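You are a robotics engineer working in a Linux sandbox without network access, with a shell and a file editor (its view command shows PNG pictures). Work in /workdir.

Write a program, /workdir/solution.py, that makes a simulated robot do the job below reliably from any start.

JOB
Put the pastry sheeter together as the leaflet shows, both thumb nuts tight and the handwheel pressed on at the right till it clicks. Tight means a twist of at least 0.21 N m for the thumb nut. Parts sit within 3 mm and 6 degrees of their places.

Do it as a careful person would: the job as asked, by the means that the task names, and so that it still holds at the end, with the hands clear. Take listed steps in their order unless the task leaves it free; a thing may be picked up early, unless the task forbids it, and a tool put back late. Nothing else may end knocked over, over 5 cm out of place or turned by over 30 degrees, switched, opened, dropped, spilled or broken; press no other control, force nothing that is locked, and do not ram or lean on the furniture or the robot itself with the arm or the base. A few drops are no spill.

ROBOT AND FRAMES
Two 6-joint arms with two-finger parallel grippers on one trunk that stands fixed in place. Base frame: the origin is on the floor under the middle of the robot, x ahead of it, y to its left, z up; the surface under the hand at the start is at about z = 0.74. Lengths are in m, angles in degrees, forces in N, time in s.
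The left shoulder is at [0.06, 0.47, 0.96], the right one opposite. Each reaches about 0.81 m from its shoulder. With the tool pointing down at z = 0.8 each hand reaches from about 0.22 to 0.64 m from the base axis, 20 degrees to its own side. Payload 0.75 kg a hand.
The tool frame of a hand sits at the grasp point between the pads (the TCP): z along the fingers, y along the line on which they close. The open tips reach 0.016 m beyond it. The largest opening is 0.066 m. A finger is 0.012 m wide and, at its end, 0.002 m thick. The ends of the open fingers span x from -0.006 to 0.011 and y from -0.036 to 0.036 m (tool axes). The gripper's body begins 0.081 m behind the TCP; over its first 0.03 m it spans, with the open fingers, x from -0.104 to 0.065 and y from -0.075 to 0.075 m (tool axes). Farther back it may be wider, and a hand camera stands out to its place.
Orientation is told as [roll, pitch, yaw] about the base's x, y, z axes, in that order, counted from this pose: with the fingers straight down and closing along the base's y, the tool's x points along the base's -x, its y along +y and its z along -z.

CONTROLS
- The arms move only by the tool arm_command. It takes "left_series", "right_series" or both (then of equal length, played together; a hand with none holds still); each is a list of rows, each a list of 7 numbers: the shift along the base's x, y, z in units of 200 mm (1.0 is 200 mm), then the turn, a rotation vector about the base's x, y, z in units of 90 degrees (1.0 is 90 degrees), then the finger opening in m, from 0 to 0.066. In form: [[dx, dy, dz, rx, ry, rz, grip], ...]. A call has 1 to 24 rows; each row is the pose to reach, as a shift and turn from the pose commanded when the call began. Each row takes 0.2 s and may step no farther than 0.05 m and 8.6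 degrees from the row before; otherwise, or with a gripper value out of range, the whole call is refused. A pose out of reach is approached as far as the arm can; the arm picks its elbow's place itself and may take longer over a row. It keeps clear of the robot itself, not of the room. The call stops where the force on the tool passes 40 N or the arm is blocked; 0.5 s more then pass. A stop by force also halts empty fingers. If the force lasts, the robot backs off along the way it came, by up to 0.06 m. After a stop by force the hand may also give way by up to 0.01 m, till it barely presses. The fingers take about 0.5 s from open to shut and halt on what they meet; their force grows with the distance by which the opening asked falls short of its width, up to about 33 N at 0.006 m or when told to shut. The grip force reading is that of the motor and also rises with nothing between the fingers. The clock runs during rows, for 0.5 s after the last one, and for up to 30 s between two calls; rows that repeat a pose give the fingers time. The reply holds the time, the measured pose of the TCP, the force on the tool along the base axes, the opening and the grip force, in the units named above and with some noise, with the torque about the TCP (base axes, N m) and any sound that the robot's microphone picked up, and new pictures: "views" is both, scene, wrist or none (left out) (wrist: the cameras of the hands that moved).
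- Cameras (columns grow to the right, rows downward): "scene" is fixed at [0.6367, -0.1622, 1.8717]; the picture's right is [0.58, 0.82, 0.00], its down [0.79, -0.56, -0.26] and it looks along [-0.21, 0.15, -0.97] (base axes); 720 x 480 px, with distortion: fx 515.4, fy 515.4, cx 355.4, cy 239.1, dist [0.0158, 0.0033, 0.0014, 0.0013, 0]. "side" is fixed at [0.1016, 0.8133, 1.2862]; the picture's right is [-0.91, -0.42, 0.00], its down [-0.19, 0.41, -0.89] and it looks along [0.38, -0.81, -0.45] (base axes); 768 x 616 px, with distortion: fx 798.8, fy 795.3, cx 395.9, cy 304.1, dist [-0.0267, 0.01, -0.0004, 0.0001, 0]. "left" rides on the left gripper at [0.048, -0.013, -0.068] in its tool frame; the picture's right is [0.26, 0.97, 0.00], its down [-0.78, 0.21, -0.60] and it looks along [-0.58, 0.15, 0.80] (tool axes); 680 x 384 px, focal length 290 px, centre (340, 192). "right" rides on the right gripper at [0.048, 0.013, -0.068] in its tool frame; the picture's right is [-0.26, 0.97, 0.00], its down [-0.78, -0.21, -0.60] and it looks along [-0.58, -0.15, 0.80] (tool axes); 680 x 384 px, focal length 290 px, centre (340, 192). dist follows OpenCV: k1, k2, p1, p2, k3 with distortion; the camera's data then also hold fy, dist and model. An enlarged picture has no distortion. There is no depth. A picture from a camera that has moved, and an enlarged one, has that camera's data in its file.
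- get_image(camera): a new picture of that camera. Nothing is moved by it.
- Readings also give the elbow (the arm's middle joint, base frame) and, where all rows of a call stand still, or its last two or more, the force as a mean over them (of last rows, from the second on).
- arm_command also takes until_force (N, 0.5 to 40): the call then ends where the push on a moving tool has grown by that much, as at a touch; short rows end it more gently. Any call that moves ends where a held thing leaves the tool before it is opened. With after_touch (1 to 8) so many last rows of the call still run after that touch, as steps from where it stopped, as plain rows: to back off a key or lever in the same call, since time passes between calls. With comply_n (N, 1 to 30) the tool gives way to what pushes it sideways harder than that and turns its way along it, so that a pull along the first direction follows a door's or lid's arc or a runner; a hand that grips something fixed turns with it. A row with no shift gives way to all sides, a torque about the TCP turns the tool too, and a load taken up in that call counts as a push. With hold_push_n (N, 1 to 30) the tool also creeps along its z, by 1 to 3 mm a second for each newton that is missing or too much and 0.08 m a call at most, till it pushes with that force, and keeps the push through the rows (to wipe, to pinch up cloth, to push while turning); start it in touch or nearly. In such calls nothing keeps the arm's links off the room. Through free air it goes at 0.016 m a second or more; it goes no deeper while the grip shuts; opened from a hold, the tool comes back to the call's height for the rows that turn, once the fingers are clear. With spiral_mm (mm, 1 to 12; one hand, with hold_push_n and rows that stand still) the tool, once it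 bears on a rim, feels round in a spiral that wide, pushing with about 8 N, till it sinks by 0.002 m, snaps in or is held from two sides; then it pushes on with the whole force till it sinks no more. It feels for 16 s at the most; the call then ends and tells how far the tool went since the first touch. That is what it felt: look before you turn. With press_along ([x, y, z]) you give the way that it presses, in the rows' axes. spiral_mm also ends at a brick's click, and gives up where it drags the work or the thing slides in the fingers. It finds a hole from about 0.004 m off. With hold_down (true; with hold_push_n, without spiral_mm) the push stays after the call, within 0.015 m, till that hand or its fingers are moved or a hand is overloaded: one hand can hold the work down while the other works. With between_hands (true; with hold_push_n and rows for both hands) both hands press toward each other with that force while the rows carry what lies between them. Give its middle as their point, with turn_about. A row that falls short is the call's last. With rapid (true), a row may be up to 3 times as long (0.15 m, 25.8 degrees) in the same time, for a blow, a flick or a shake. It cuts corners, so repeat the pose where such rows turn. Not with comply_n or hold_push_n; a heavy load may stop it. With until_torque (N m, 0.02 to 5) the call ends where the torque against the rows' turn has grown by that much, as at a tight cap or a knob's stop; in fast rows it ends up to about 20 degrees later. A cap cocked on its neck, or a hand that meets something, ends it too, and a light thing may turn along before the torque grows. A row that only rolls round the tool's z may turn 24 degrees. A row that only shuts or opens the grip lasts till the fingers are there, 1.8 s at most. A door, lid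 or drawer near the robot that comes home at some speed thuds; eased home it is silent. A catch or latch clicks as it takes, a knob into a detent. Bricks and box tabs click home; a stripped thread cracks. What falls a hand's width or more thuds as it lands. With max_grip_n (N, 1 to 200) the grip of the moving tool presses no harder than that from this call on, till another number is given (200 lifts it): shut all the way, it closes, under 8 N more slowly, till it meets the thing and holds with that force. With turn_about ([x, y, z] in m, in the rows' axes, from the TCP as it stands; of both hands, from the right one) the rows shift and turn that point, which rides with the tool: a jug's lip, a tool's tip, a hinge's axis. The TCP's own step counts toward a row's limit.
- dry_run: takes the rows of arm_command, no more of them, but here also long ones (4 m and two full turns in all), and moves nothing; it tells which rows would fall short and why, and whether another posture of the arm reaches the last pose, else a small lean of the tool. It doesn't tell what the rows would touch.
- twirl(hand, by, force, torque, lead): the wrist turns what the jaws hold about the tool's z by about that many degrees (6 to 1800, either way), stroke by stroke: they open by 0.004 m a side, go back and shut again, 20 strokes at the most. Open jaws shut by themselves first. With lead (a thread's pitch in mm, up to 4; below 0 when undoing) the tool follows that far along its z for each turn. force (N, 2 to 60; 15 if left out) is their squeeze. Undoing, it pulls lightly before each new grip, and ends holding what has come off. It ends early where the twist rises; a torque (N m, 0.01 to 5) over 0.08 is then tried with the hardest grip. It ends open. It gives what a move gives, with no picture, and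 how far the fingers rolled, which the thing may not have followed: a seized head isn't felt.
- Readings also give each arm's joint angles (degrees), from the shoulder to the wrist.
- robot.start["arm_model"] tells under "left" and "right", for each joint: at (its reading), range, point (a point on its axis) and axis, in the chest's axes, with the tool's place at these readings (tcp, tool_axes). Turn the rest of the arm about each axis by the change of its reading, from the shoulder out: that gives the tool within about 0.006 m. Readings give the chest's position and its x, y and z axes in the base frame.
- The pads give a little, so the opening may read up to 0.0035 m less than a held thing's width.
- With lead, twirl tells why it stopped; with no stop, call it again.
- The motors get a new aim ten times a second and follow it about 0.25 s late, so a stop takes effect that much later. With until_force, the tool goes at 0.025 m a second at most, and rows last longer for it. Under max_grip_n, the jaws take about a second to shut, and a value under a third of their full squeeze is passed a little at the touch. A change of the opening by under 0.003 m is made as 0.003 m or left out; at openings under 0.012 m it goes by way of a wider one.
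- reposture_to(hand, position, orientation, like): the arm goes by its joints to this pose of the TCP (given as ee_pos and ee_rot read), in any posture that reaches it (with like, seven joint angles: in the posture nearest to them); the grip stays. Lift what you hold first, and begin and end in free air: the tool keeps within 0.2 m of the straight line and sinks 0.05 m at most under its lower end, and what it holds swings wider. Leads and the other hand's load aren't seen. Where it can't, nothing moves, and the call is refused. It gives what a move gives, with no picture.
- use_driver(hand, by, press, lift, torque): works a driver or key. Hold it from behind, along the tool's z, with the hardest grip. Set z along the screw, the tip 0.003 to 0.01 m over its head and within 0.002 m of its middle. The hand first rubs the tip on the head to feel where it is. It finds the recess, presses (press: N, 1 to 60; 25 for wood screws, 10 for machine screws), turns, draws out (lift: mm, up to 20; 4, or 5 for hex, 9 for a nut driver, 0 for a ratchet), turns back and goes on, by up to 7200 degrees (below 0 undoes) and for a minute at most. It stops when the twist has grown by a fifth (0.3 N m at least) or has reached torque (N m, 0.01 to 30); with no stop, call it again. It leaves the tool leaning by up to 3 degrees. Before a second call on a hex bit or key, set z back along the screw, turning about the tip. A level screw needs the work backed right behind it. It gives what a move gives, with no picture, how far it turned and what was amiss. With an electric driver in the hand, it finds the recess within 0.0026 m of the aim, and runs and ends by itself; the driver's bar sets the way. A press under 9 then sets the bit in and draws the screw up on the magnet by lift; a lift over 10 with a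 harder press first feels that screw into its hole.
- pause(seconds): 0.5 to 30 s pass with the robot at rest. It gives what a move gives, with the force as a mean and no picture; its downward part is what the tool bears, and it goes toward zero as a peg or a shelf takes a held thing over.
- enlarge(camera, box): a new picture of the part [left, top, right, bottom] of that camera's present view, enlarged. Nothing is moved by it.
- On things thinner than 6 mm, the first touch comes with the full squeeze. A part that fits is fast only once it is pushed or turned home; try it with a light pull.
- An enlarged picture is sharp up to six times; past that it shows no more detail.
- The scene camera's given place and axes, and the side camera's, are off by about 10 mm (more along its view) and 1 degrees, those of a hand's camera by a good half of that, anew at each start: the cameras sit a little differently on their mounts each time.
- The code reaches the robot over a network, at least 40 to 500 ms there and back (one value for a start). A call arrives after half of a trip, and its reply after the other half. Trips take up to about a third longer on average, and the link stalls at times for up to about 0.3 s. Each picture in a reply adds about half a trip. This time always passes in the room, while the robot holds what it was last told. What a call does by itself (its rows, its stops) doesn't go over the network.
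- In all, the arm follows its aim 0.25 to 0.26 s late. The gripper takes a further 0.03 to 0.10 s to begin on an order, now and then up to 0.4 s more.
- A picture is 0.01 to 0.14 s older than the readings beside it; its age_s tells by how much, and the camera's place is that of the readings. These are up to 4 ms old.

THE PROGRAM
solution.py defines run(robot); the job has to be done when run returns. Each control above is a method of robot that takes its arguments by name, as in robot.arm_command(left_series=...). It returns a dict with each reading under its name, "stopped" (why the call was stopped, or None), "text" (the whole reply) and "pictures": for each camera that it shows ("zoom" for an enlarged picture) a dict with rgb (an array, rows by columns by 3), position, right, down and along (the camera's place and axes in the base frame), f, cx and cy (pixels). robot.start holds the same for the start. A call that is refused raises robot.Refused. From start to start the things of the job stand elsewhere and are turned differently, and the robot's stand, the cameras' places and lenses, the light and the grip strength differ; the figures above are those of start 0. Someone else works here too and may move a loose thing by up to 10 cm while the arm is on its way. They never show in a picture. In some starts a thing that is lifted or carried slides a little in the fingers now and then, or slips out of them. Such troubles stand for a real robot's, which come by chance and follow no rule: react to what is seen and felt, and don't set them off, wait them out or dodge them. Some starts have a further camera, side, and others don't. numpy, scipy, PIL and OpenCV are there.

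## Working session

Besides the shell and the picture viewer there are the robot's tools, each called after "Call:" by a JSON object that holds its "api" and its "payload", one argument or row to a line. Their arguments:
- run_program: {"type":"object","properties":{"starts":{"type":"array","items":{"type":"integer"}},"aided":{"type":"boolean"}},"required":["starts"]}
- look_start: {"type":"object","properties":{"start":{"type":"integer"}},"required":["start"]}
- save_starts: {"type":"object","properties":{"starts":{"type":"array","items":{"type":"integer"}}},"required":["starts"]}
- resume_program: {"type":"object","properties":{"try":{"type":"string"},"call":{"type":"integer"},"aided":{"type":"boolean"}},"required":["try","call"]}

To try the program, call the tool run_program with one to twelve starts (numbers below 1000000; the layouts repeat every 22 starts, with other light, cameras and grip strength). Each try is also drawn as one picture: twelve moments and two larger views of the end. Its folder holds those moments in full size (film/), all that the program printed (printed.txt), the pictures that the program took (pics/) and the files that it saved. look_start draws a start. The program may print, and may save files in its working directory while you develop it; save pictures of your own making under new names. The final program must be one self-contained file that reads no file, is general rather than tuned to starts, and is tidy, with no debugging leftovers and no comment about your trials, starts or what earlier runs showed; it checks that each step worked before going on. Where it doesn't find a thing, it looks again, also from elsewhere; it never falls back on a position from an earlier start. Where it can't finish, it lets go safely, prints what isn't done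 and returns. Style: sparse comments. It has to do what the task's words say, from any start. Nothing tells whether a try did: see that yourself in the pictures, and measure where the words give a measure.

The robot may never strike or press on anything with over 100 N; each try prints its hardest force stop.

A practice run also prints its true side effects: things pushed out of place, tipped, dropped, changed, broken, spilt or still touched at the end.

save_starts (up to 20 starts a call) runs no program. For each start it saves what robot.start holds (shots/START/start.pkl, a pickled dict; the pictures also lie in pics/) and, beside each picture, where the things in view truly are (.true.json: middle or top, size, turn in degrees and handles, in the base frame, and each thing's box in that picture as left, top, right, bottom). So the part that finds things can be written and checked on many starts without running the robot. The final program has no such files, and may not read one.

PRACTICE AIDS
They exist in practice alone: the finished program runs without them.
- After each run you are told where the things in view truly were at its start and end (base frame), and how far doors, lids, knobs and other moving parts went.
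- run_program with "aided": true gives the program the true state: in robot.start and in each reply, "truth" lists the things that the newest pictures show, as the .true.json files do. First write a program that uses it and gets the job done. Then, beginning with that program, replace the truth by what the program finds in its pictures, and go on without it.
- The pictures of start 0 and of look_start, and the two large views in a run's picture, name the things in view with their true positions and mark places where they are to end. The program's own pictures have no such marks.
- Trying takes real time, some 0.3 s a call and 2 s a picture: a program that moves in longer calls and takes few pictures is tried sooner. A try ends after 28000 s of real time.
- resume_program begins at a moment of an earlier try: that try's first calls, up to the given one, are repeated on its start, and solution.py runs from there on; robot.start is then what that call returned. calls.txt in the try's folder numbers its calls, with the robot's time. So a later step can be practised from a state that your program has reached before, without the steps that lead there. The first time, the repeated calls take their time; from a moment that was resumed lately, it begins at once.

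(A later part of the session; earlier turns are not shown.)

```bash
cd /workdir && ls -la . src dev && wc -l src/* && cat dev/mk.sh dev/harness.py
```

```text
.:
total 124
drwxr-xr-x 10 agent agent  4096 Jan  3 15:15 .
drwxr-xr-x 22 root  root   4096 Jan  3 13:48 ..
drwxr-xr-x  2 agent agent  4096 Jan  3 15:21 __pycache__
drwxr-xr-x  2 agent agent  4096 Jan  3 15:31 dev
drwxr-xr-x  2 agent agent  4096 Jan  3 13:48 pics
drwxr-xr-x 29 agent agent  4096 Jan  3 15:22 runs
-rw-r--r--  1 agent agent   883 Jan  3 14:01 sheet.py
drwxr-xr-x 42 agent agent  4096 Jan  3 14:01 shots
-rw-r--r--  1 agent agent 75727 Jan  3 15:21 solution.py
drwxr-xr-x  2 agent agent  4096 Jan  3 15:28 src
drwxr-xr-x  3 agent agent  4096 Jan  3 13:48 start0
drwxr-xr-x  2 agent agent  4096 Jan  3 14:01 v

dev:
total 284
drwxr-xr-x  2 agent agent  4096 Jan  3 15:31 .
drwxr-xr-x 10 agent agent  4096 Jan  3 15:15 ..
-rw-r--r--  1 agent agent   605 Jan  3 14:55 c2.py
-rw-r--r--  1 agent agent   645 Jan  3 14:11 cal_frame.py
-rw-r--r--  1 agent agent  2084 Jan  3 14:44 calp.py
-rw-r--r--  1 agent agent  2174 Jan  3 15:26 core.py
-rw-r--r--  1 agent agent   824 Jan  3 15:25 ev_found.py
-rw-r--r--  1 agent agent  1638 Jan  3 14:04 ex0.py
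-rw-r--r--  1 agent agent  1570 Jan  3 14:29 ex1.py
-rw-r--r--  1 agent agent   295 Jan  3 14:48 fi3.py
-rw-r--r--  1 agent agent   734 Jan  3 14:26 fing0.py
-rw-r--r--  1 agent agent   753 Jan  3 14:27 fing1.py
-rw-r--r--  1 agent agent  1534 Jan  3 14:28 fing2.py
-rw-r--r--  1 agent agent   896 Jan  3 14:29 fr1.py
-rw-r--r--  1 agent agent   557 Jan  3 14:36 fr2.py
-rw-r--r--  1 agent agent  1247 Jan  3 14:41 fr3.py
-rw-r--r--  1 agent agent  1245 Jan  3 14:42 fr4.py
-rw-r--r--  1 agent agent   991 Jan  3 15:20 harness.py
-rw-r--r--  1 agent agent  2022 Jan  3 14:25 kin1.py
-rw-r--r--  1 agent agent 42156 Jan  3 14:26 kin2.pkl
-rw-r--r--  1 agent agent  1296 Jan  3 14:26 kin2.py
-rw-r--r--  1 agent agent   225 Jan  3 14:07 lg.py
-rw-r--r--  1 agent agent   792 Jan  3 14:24 loc1.py
-rw-r--r--  1 agent agent  9857 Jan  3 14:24 loc1_0.pkl
-rw-r--r--  1 agent agent  9857 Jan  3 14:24 loc1_1.pkl
-rw-r--r--  1 agent agent  9857 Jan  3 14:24 loc1_12.pkl
-rw-r--r--  1 agent agent   360 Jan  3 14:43 look7.py
-rwxr-xr-x  1 agent agent   228 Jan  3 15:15 mk.sh
-rw-r--r--  1 agent agent  1055 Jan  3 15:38 o1.txt
-rw-r--r--  1 agent agent   945 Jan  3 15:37 o2.txt
-rw-r--r--  1 agent agent  2707 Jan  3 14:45 p_all.pkl
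-rw-r--r--  1 agent agent  1045 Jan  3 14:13 p_frame.pkl
-rw-r--r--  1 agent agent  6830 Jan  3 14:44 pm.py
-rw-r--r--  1 agent agent  1817 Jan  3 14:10 pnp0.pkl
-rw-r--r--  1 agent agent  3485 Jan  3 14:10 pnp0.py
-rw-r--r--  1 agent agent  1851 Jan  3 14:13 pnp1.pkl
-rw-r--r--  1 agent agent  1262 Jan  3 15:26 reg_scene.py
-rw-r--r--  1 agent agent  6602 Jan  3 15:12 scene_T.pkl
-rw-r--r--  1 agent agent   367 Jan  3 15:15 show.py
-rw-r--r--  1 agent agent   636 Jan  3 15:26 t_cl.py
-rw-r--r--  1 agent agent   597 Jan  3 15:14 t_col.py
-rw-r--r--  1 agent agent   554 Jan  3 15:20 t_id.py
-rw-r--r--  1 agent agent   831 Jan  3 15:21 t_id2.py
-rw-r--r--  1 agent agent   587 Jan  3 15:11 t_mat.py
-rw-r--r--  1 agent agent  1501 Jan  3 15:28 t_plan.py
-rw-r--r--  1 agent agent   969 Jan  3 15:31 t_plan2.py
-rw-r--r--  1 agent agent  1224 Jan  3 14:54 tray.py
-rw-r--r--  1 agent agent   290 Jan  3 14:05 truth.py
-rw-r--r--  1 agent agent  1071 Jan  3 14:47 x_fi.py
-rw-r--r--  1 agent agent  1342 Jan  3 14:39 x_fr.py
-rw-r--r--  1 agent agent   482 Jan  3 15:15 x_survey.py
-rw-r--r--  1 agent agent   864 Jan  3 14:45 z1.py
-rw-r--r--  1 agent agent  1000 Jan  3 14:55 z2.py

src:
total 108
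drwxr-xr-x  2 agent agent  4096 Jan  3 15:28 .
drwxr-xr-x 10 agent agent  4096 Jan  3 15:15 ..
-rw-r--r--  1 agent agent  2549 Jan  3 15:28 00_math.py
-rw-r--r--  1 agent agent  1207 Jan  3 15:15 05_dbg.py
-rw-r--r--  1 agent agent  7289 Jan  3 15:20 10_shape.py
-rw-r--r--  1 agent agent 11829 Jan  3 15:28 20_vision.py
-rw-r--r--  1 agent agent  5658 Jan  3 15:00 30_kin.py
-rw-r--r--  1 agent agent  2159 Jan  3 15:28 35_hand.py
-rw-r--r--  1 agent agent 11709 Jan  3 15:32 40_parts.py
-rw-r--r--  1 agent agent  2609 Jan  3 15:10 50_terrain.py
-rw-r--r--  1 agent agent 11614 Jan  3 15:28 60_arm.py
-rw-r--r--  1 agent agent 11730 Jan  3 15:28 70_find.py
-rw-r--r--  1 agent agent  7206 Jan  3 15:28 80_cell.py
-rw-r--r--  1 agent agent  8605 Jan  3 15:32 85_plan.py
   93 src/00_math.py
   15 src/05_dbg.py
  155 src/10_shape.py
  245 src/20_vision.py
  126 src/30_kin.py
   56 src/35_hand.py
  244 src/40_parts.py
   55 src/50_terrain.py
  227 src/60_arm.py
  229 src/70_find.py
  143 src/80_cell.py
  165 src/85_plan.py
 1753 total
#!/bin/bash
# mk.sh extra files... -> solution.py (dev build)
cd /workdir; (echo 'import os; os.environ.setdefault("OPENBLAS_NUM_THREADS","1")'; cat src/*.py dev/harness.py "$@") > solution.py; python3 -m py_compile solution.py
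import traceback
class Rec:
    def __init__(self, robot):
        self.__dict__.update(r=robot, start=robot.start, Refused=robot.Refused, calls=0, last=robot.start)
    def __getattr__(self, name):
        f = getattr(self.r, name)
        def call(**k):
            self.calls += 1
            out = f(**k)
            if 'time' in out and 'left_ee_pos' in out: self.last = out
            if 'ound' in out.get('text', '') or out.get('stopped'):
                log('   !', name, out.get('stopped'), [l for l in out.get('text', '').split('\n') if 'ound' in l])
            return out
        return call
def harness(body):
    def run(robot):
        cv2.setNumThreads(1)
        robot = Rec(robot); DEV.update(on=True, robot=robot)
        try: body(robot)
        except Exception:
            log(traceback.format_exc()); print(traceback.format_exc()[-500:])
        import resource; log('END cpu', round(time.process_time()), 'rss', resource.getrusage(0).ru_maxrss>>10)
    return run
```

```bash
cd /workdir && cat src/00_math.py src/05_dbg.py src/10_shape.py src/20_vision.py
```

```text
"""Assembles the pastry sheeter.

Every part has a small CAD model whose edges are fitted to the pictures. The world
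frame sits on the mat under the middle of the sheeter: x away from the robot, y to
the left, z up. Lengths are in metres, but shapes are drawn in millimetres.
"""
import functools
import itertools

import cv2
import numpy as np
from scipy.optimize import least_squares
from scipy.spatial import ConvexHull
from scipy.spatial.transform import Rotation

MM = 1e-3
DEG = np.pi / 180
X, Y, Z = np.eye(3)
norm = np.linalg.norm


def unit(v):
    v = np.asarray(v, float)
    return v / np.maximum(norm(v, axis=-1, keepdims=True), 1e-12)


def turn(vector):
    return cv2.Rodrigues(np.asarray(vector, float))[0]


def turn_vector(R):
    return Rotation.from_matrix(R).as_rotvec()


def pose(p=(0, 0, 0), R=None):
    T = np.eye(4)
    T[:3, 3] = p
    if R is not None:
        T[:3, :3] = R
    return T


def inv(T):
    return pose(-T[:3, :3].T @ T[:3, 3], T[:3, :3].T)


def apply(T, points):
    return np.asarray(points) @ T[:3, :3].T + T[:3, 3]


def moved(T, step, about=None):
    """T shifted by step[:3] and turned by step[3:], both in the outer frame's axes."""
    about = T[:3, 3] if about is None else about
    R = turn(step[3:]) if len(step) > 3 else np.eye(3)
    return pose(about + R @ (T[:3, 3] - about) + step[:3], R @ T[:3, :3])


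def offset(T, origin):
    """The step that takes origin to T."""
    return np.r_[T[:3, 3] - origin[:3, 3], turn_vector(T[:3, :3] @ origin[:3, :3].T)]


def across(axis):
    a = unit(np.cross(axis, X if abs(axis[0]) < 0.7 else Y))
    return a, np.cross(axis, a)


def swing(a, b):
    """The shortest turn that takes direction a to direction b."""
    axis = np.cross(a, b)
    angle = np.arctan2(norm(axis), a @ b)
    return turn((unit(axis) if norm(axis) > 1e-9 else across(unit(a))[0]) * angle)


def stiffness(shift, angle, axes=None):
    """Information matrix of a pose known to these spreads along the given axes."""
    spread = np.r_[np.broadcast_to(shift, 3), np.broadcast_to(angle, 3)]
    B = np.kron(np.eye(2), np.eye(3) if axes is None else axes)
    return B @ np.diag(spread ** -2.0) @ B.T


def lever(T, point):
    """Maps a step of the pose T to the same step taken about point."""
    A = np.eye(6)
    A[:3, 3:] = np.cross(np.eye(3), point - T[:3, 3]).T
    return A


def hinged(T, point, information):
    """The information about the pose T, given that about its steps taken about point."""
    return lever(T, point).T @ information @ lever(T, point)


import pickle, time, os #DBG
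np.set_printoptions(suppress=True, precision=2, linewidth=170) #DBG
UNITS = np.repeat([MM, DEG], 3) #DBG
DEV = {'on': False, 'n': 0, 't0': time.time(), 'robot': None} #DBG
def log(*a): #DBG
    if DEV['on']: #DBG
        with open('log.txt', 'a') as f: print(f"[{time.time()-DEV['t0']:4.0f} c{getattr(DEV['robot'],'calls',0)} k{DEV['n']}]", *a, file=f) #DBG
    elif DEV.get('echo'): print(*a) #DBG
def keep(tag, shot, bodies, others=()): #DBG
    if not DEV['on']: return #DBG
    os.makedirs('keep', exist_ok=True); DEV['n'] += 1 #DBG
    def pack(b): return (b.kind.name if hasattr(b, 'kind') else b.name, b.T.copy(), b.margin, b.shape.corners if b.name in ('fingers', 'load') else None) #DBG
    views = [(cv2.imencode('.jpg', v.rgb[..., ::-1], [1, 97, cv2.IMWRITE_JPEG_SAMPLING_FACTOR, cv2.IMWRITE_JPEG_SAMPLING_FACTOR_444])[1], v.f, v.c) for v in shot.views] #DBG
    pickle.dump(dict(tag=tag, T=shot.T.copy(), views=views, riders=[pack(b) for b in shot.riders], bodies=[pack(b) for b in bodies], others=[pack(b) for b in others]), open(f"keep/{DEV['n']:03d}.pkl", 'wb')) #DBG
def tell(T): return f"p={(T[:3,3]/MM).round(1)} r={(turn_vector(T[:3,:3])/DEG).round(1)}" #DBG
# ---------------------------------------------------------------- shapes

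class Shape:
    """A union of convex solids, with points sampled on its visible edges."""

    def __init__(self, spacing=0.7, rough=0.2):
        self.spacing, self.rough = spacing * MM, rough * MM
        self.planes, self.corners, self.samples = [], [], []

    def solid(self, points):
        points = np.asarray(points, float) * MM
        hull = ConvexHull(points)
        planes = hull.equations
        _, first = np.unique(np.round(planes, 4) + 0.0, axis=0, return_index=True)
        self.planes.append(planes[first])
        self.corners.append(points[hull.vertices])
        return hull

    def _sample(self, P, tangent, n1, n2, radius, kind):
        n = len(P)
        columns = [P] + [np.broadcast_to(v, (n, 3)) for v in (tangent, n1, n2)]
        self.samples.append(np.column_stack(columns + [np.full(n, radius), np.full(n, kind)]))

    def _along(self, a, b, trim=0.0):
        length = norm(b - a) - 2 * trim
        n = max(1, round(length / self.spacing))
        return a + np.outer(trim + (np.arange(n) + 0.5) / n * length, unit(b - a))

    def hull(self, points, bevel=0.0):
        hull = self.solid(points)
        normals = hull.equations[:, :3]
        for i, (face, others) in enumerate(zip(hull.simplices, hull.neighbors)):
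            for k, j in enumerate(others):
                if j > i and normals[i] @ normals[j] < 0.97:
                    a, b = hull.points[np.delete(face, k)]
                    if norm(b - a) > (2 * bevel + 0.5) * MM:
                        self._sample(self._along(a, b, bevel * MM), unit(b - a),
                                     normals[i], normals[j], bevel * MM, 0)
        return self

    def box(self, x, y, z, bevel=0.0):
        return self.hull(list(itertools.product(x, y, z)), bevel)

    def prism(self, axis, ends, outline):
        return self.hull([np.insert(np.array(p, float), axis, e) for p in outline for e in ends])

    def ring(self, centre, axis, radius):
        a, b = across(axis)
        t = np.linspace(0, 2 * np.pi, max(12, round(2 * np.pi * radius * MM / self.spacing)), False)
        out = np.outer(np.cos(t), a) + np.outer(np.sin(t), b)
        self._sample((np.asarray(centre) + radius * out) * MM, np.cross(axis, out), axis, axis, 0, 1)
        return self

    def lathe(self, origin, axis, profile, rings=None, barrel=True):
        """A convex turned solid; profile lists (height, radius), rings its sharp corners."""
        a, b = across(axis)
        t = np.arange(12) * np.pi / 6
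        out = np.outer(np.cos(t), a) + np.outer(np.sin(t), b)
        centres = [np.asarray(origin) + h * axis for h, _ in profile]
        self.solid(np.vstack([c + r * out for c, (_, r) in zip(centres, profile)]))
        for i in range(len(profile)) if rings is None else rings:
            self.ring(centres[i], axis, profile[i][1])
        for i in range(len(profile) - 1):
            if barrel and profile[i][1] == profile[i + 1][1]:
                self._sample(self._along(centres[i] * MM, centres[i + 1] * MM), axis, a, b,
                             profile[i][1] * MM, 2)
        return self

    def done(self):
        most = max(len(p) for p in self.planes)
        self.faces = np.array([np.vstack([p] + [p[:1]] * (most - len(p))) for p in self.planes])
        self.low = np.array([c.min(0) for c in self.corners])
        self.high = np.array([c.max(0) for c in self.corners])
        self.vertices = np.vstack(self.corners)
        self.centre = (self.low.min(0) + self.high.max(0)) / 2
        self.radius = norm(self.vertices - self.centre, axis=1).max()
        self.edges = np.zeros((0, 14))
        if self.samples:
            edges = np.vstack(self.samples)
            self.edges = edges[(edges[:, 13] > 0) | self._creased(edges)]
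        self.rank = np.arange(len(self.edges)) * 0.618034 % 1
        return self

    def _creased(self, edges):
        """False for seams, where solids meet flush, and for buried edges."""
        P, a = edges[:, :3], edges[:, 6:9]
        b = np.cross(edges[:, 3:6], a)
        inside = sum(self.distance(P + 0.15 * MM * (np.cos(t) * a + np.sin(t) * b)) < 0
                     for t in (np.arange(16) + 0.5) * np.pi / 8)
        return (inside != 8) & (inside < 15)

    def distance(self, P):
        """Signed distance of points from the shape, a little short near its corners."""
        best = np.full(len(P), 1.0)
        for planes in self.planes:
            best = np.minimum(best, (P @ planes[:, :3].T + planes[:, 3]).max(1))
        return best

    def hides(self, eye, P, margin):
        """Which points the shape, grown by margin, covers as seen from eye."""
        hidden = np.zeros(len(P), bool)
        rays = P - eye
        length = norm(rays, axis=1)
        centres, radii = (self.low + self.high) / 2 - eye, norm(self.high - self.low, axis=1) / 2
        ahead = (rays / length[:, None]) @ centres.T
        miss = (centres ** 2).sum(1) - ahead ** 2
        point, solid = np.nonzero((miss < (radii + 2 * abs(margin)) ** 2)
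                                  & (ahead - radii < length[:, None]))
        if len(point):
            faces = self.faces[solid]
            slope = np.einsum('nkj,nj->nk', faces[..., :3], rays[point])
            slope[np.abs(slope) < 1e-12] = 1e-12
            t = -(faces[..., :3] @ eye + faces[..., 3] - margin) / slope
            enter = np.where(slope < 0, t, 0).max(1)
            leave = np.where(slope > 0, t, 1).min(1)
            hidden[point[(enter < leave) & (enter < 1 - 2.5 * max(margin, 0) / length[point])]] = True
        return hidden

    def outline(self, eye, share=1.0):
        """Edge points as they appear from eye: place, direction, and a point to test for cover."""
        e = self.edges[self.rank < share] if share < 1 else self.edges
        sharp = e[e[:, 13] == 0]
        P, t, n1, n2, r = sharp[:, :3], sharp[:, 3:6], sharp[:, 6:9], sharp[:, 9:12], sharp[:, 12:13]
        sight = unit(eye - P)
        f1, f2 = (n1 * sight).sum(1), (n2 * sight).sum(1)
        ridge = (n1 + n2) / (1 + (n1 * n2).sum(1))[:, None]
        side = unit(np.cross(t, sight))
        side *= np.sign((side * ridge).sum(1))[:, None]
        seen = P + r * (np.where((f1 * f2 < 0)[:, None], side, unit(ridge)) - ridge)
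        front = np.maximum(f1, f2) > 0
        rings, barrels = e[e[:, 13] == 1], e[e[:, 13] == 2]
        side = unit(np.cross(barrels[:, 3:6], eye - barrels[:, :3])) * barrels[:, 12:13]
        rest = [rings[:, :3], barrels[:, :3] + side, barrels[:, :3] - side]
        return (np.vstack([seen[front]] + rest),
                np.vstack([t[front], rings[:, 3:6], barrels[:, 3:6], barrels[:, 3:6]]),
                np.vstack([P[front]] + rest))


class Body:
    def __init__(self, shape, T, name='', margin=0.7 * MM):
        self.shape, self.T, self.name, self.margin = shape, T, name, margin
        self.relief = None

    @property
    def centre(self):
        return apply(self.T, self.shape.centre)

    def hides(self, eye, P, margin=None):
        back = inv(self.T)
        return self.shape.hides(apply(back, eye), apply(back, P), self.margin if margin is None else margin)

    def distance(self, P):
        return self.shape.distance(apply(inv(self.T), P))


# ---------------------------------------------------------------- pictures and edge fitting

class View:
    """One picture as a pinhole image."""

    def __init__(self, picture):
        self.rgb, self.f = picture['rgb'], float(picture['f'])
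        self.c = np.array([picture['cx'], picture['cy']], float)
        self.size = np.array(self.rgb.shape[1::-1])
        if picture.get('dist') is not None:
            lens = np.array([[self.f, 0, self.c[0]], [0, picture['fy'], self.c[1]], [0, 0, 1]])
            ideal = np.array([[self.f, 0, self.c[0]], [0, self.f, self.c[1]], [0, 0, 1]])
            self.rgb = cv2.undistort(self.rgb, lens, np.asarray(picture['dist'], float), None, ideal)
        self.c -= 0.5
        self._levels, self._closeness = [], {}

    def level(self, k):
        if not self._levels:
            lifted = (self.rgb.astype(np.float32) + 12) ** 0.55 * 12
            self._levels = [cv2.GaussianBlur(lifted, (0, 0), 0.7)]
        while len(self._levels) <= k:
            self._levels.append(cv2.pyrDown(self._levels[-1]))
        return self._levels[k]

    def project(self, C):
        return C[..., :2] / np.maximum(C[..., 2:], 1e-4) * self.f + self.c

    def rays(self, uv):
        uv = np.asarray(uv, float)
        return np.concatenate([(uv - self.c) / self.f, np.ones(uv.shape[:-1] + (1,))], -1)

    def contains(self, uv, border=3):
        return ((uv > border) & (uv < self.size - 1 - border)).all(-1)

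    def closeness(self, k):
        """For eight directions, how near each pixel of pyramid level k is to such an edge."""
        if k not in self._closeness:
            image = self.level(k)
            gx, gy = (cv2.Sobel(image, cv2.CV_32F, *d, scale=0.125) for d in ((1, 0), (0, 1)))
            xx, yy, xy = (gx * gx).sum(2), (gy * gy).sum(2), (gx * gy).sum(2)
            angle, size = 0.5 * np.arctan2(2 * xy, xx - yy), np.sqrt(xx + yy)
            dx, dy = ((size * trig(angle) * 50).astype(np.int16) for trig in (np.cos, np.sin))
            floor = max(2.2, 2.8 * np.median(size)) * 50
            edge = cv2.Canny(dx, dy, floor, 1.6 * floor, L2gradient=True) > 0
            maps = []
            for b in range(8):
                along = edge & (np.abs((angle - b * np.pi / 8 + np.pi / 2) % np.pi - np.pi / 2) < 0.33)
                gap = cv2.distanceTransform((~along).astype(np.uint8), cv2.DIST_L2, 3)
                maps.append(np.pad(1 / (1 + (np.minimum(gap, 50) / 1.8) ** 2), 1, constant_values=0.15))
            self._closeness[k] = np.array(maps, np.float32)
        return self._closeness[k]

    def agreement(self, uv, tangent, k):
        """Mean closeness to image edges over the last axis of points with these directions."""
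        maps = self.closeness(k)
        b = np.round(np.arctan2(-tangent[..., 0], tangent[..., 1]) * 8 / np.pi).astype(int) % 8
        at = np.clip(uv / 2 ** k + 1.5, 0, np.array(maps.shape[:0:-1]) - 1).astype(int)
        return maps[b, at[..., 1], at[..., 0]].mean(-1)

    def edges_near(self, uv, normal, reach):
        """The strongest edges across each point: offsets in pixels and weights from 0 to 1."""
        k = int(np.clip(np.ceil(np.log2(max(np.median(reach), 1) / 9)), 0, 4))
        scale = 2.0 ** k
        half = int(np.clip(np.ceil(reach.max() / scale), 3, 16)) + 2
        out = np.arange(-half, half + 1)
        tangent = normal[:, ::-1] * [-1, 1]
        at = (uv[:, None, None] / scale + out[None, :, None, None] * normal[:, None, None]
              + np.array([-2.6, -1.3, 0, 1.3, 2.6])[None, None, :, None] * tangent[:, None, None])
        patch = cv2.remap(self.level(k), at.reshape(len(uv), -1, 2).astype(np.float32), None,
                          cv2.INTER_LINEAR, borderMode=cv2.BORDER_REPLICATE).reshape(len(uv), -1, 5, 3)
        middle = patch.mean(2)
        cross = ((middle[:, 2:] - middle[:, :-2]) ** 2).sum(2) / 4
        lengthwise = ((patch[:, 1:-1, 3:].sum(2) - patch[:, 1:-1, :2].sum(2)) ** 2).sum(2) / 61
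        s = np.sqrt(cross)
        a, b, c = s[:, :-2], s[:, 1:-1], s[:, 2:]
        power = np.maximum(cross - 4 * lengthwise - 1.0, 0)[:, 1:-1]
        place = (out[2:-2] + 0.5 * (a - c) / np.minimum(a - 2 * b + c, -1e-6)) * scale
        weight = np.where((b > a) & (b >= c) & (np.abs(place) <= reach[:, None] + scale),
                          power / (power + 9) * (1 + 0.25 * np.log1p(power / 100)) / 1.5, 0)
        best = np.argsort(-weight, 1)[:, :4]
        return np.take_along_axis(np.clip(place, -1e3, 1e3), best, 1), np.take_along_axis(weight, best, 1)


class Shot:
    """Pictures taken from one camera pose T, with whatever rides along with the camera."""

    def __init__(self, T, views=(), riders=()):
        self.T, self.views, self.riders = T, list(views), list(riders)

    def covers(self):
        return [Body(b.shape, self.T @ b.T, b.name, b.margin) for b in self.riders]

    def visible(self, view, body, others, gap=6.0):
        """Points on the body's edges that this view shows, about gap pixels apart."""
        eye, back = self.T[:3, 3], inv(self.T)
        local = apply(inv(body.T), eye)
        near = max(norm(local - body.shape.centre) - 0.6 * body.shape.radius, 0.06)
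        P, t, probe = body.shape.outline(local, body.shape.spacing * view.f / near / gap)
        C = apply(back @ body.T, P)
        uv = view.project(C)
        keep = (C[:, 2] > 0.02) & view.contains(uv)
        for other in self.views:
            if other.f > 1.4 * view.f:
                keep &= ~other.contains(other.project(C), 12)
        t = t @ body.T[:3, :3].T
        P = apply(body.T, P)
        keep &= np.abs((unit(P - eye) * t).sum(1)) < 0.97
        P, t, probe = P[keep], t[keep], probe[keep]
        keep = ~body.shape.hides(local, probe, -0.06 * MM)
        P, t = P[keep], t[keep]
        for other in list(others) + self.covers():
            if other is not body and len(P):
                keep = ~other.hides(eye, P)
                P, t = P[keep], t[keep]
        return P, t


class Matches:
    """Model points of one view and body with the image edges found beside them."""

    def __init__(self, shot, view, body, P, t, reach):
        self.shot, self.view, self.body = shot, view, body
        self.local = apply(inv(body.T), P)
        back = inv(shot.T)
        C = apply(back, P)
        self.uv = view.project(C)
        tangent = unit(view.project(apply(back, P + 1e-4 * t)) - self.uv)
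        self.normal = tangent[:, ::-1] * [1, -1]
        self.pixel = C[:, 2] / view.f
        self.reach = np.maximum(max(reach, 3 * body.shape.rough) / self.pixel, 2.5)
        self.found, self.weight = view.edges_near(self.uv, self.normal, self.reach)

    def residuals(self):
        """World points, offsets to the found edges, and pixels per metre of point motion."""
        P = apply(self.body.T, self.local)
        C = apply(inv(self.shot.T), P)
        shift = ((self.view.project(C) - self.uv) * self.normal).sum(1)
        g = np.column_stack([self.normal, -(self.normal * C[:, :2]).sum(1) / C[:, 2]])
        return P, self.found - shift[:, None], g @ self.shot.T[:3, :3].T * (self.view.f / C[:, 2:])

    def support(self):
        _, r, _ = self.residuals()
        spread = np.hypot(0.9, self.body.shape.rough / self.pixel)[:, None]
        return (np.minimum(self.weight * 1.7, 1) * np.exp(-0.5 * (r / spread) ** 2)).max(1)


def match(shots, bodies, others, reach, gap=6.0):
    found = []
    for shot in shots:
        for view in shot.views:
            for body in bodies:
                P, t = shot.visible(view, body, others, gap)
                if len(P):
                    found.append(Matches(shot, view, body, P, t, reach))
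    return found


class Fit:
    """Quality of a pose: the share of edge points confirmed, their number and the pose's information."""

    def __init__(self, T, matches, information):
        support = np.concatenate([m.support() for m in matches] + [np.zeros(0)])
        self.T, self.count, self.information = T, len(support), information
        self.score = support.sum() / (len(support) + 10)


def fit(free, shots, bodies, others, reach, prior, centre=None, gap=6.0):
    """Moves free, a shot or a body, until the bodies' edges lie on those in the pictures.

    reach is how far off they may be at first; prior ties the pose to centre."""
    centre = free.T.copy() if centre is None else centre
    sign = -1 if isinstance(free, Shot) else 1
    reaches = [reach]
    while reaches[-1] > 0.7 * MM:
        reaches.append(max(reaches[-1] / 2.2, 0.6 * MM))
    matches, H = [], prior
    for reach in reaches:
        matches = match(shots, bodies, others, reach, gap if reach < 2 * MM else 1.6 * gap)
        for tight in (0.55, 0.45, 0.35, 0.3, 0.25):
            H, b = prior.copy(), prior @ offset(centre, free.T)
            for m in matches:
                P, r, g = m.residuals()
                spread = np.maximum(m.reach * tight, 0.8)[:, None]
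                w = m.weight * np.exp(-0.5 * (r / spread) ** 2)
                w /= w.sum(1, keepdims=True) + 0.12
                w /= 2 + (0.25 * MM / m.pixel[:, None]) ** 2 + 0.3 * spread ** 2
                J = sign * np.hstack([g, np.cross(P - free.T[:3, 3], g)])
                H += J.T @ (J * w.sum(1)[:, None])
                b += J.T @ (w * r).sum(1)
            free.T = moved(free.T, 1.2 * np.linalg.solve(H, b))
    return Fit(free.T.copy(), matches, H)


def scatter(information, count):
    """Pose steps spread over what the information allows, the first of them zero."""
    steps = np.random.default_rng(1).normal(size=(count, 6))
    steps[0] = 0
    return steps @ np.linalg.cholesky(np.linalg.inv(information)).T


def search(free, shots, bodies, others, prior, grain, count=2500, finals=4, gap=6.0):
    """Like fit, but first tries many poses that prior allows; grain is their finest detail."""
    centre, steps = free.T.copy(), scatter(prior, count)
    sign = -1 if isinstance(free, Shot) else 1
    seen = []
    for shot in shots:
        for view in shot.views:
            parts = [shot.visible(view, body, others, 1.3 * gap) for body in bodies]
            P, t = (np.vstack([p[i] for p in parts]) for i in (0, 1))
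            if len(P) > 8:
                some = np.linspace(0, len(P) - 1, min(len(P), 220)).astype(int)
                seen.append((view, inv(shot.T), P[some], t[some], len(P)))

    def rate(steps, grain):
        R = Rotation.from_rotvec(sign * steps[:, 3:]).as_matrix()
        total = np.zeros(len(steps))
        for view, back, P, t, weight in seen:
            M = back[:3, :3] @ R
            C = (P - centre[:3, 3]) @ M.transpose(0, 2, 1) \
                + apply(back, centre[:3, 3] + sign * steps[:, :3])[:, None]
            uv = view.project(C)
            k = int(np.clip(np.round(np.log2(grain * view.f / max(np.median(C[0, :, 2]), 0.02) / 2)), 0, 3))
            total += weight * view.agreement(uv, view.project(C[0] + 1e-4 * t @ M[0].T) - uv[0], k)
        return total / max(sum(s[-1] for s in seen), 1) - 0.002 * ((steps @ prior) * steps).sum(1)

    seeds = steps[np.argsort(-rate(steps, 2 * grain))[:3 * finals + 2]]
    for shrink in (0.35, 0.15):
        near = seeds[:, None] + steps[None, :count // 12] * shrink
        rates = rate(near.reshape(-1, 6), grain).reshape(len(seeds), -1)
        seeds = near[np.arange(len(seeds)), rates.argmax(1)]
    fits = []
    for step in [steps[0], *seeds[np.argsort(-rates.max(1))[:finals]]]:
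        free.T = moved(centre, step)
        fits.append(fit(free, shots, bodies, others, 1.5 * grain, prior, centre, gap))
    best = max(fits, key=lambda f: f.score)
    free.T = best.T.copy()
    return best


def camera_pose(picture):
    axes = np.column_stack([picture[k] for k in ('right', 'down', 'along')])
    u, _, vt = np.linalg.svd(axes)
    return pose(picture['position'], u @ vt)
```

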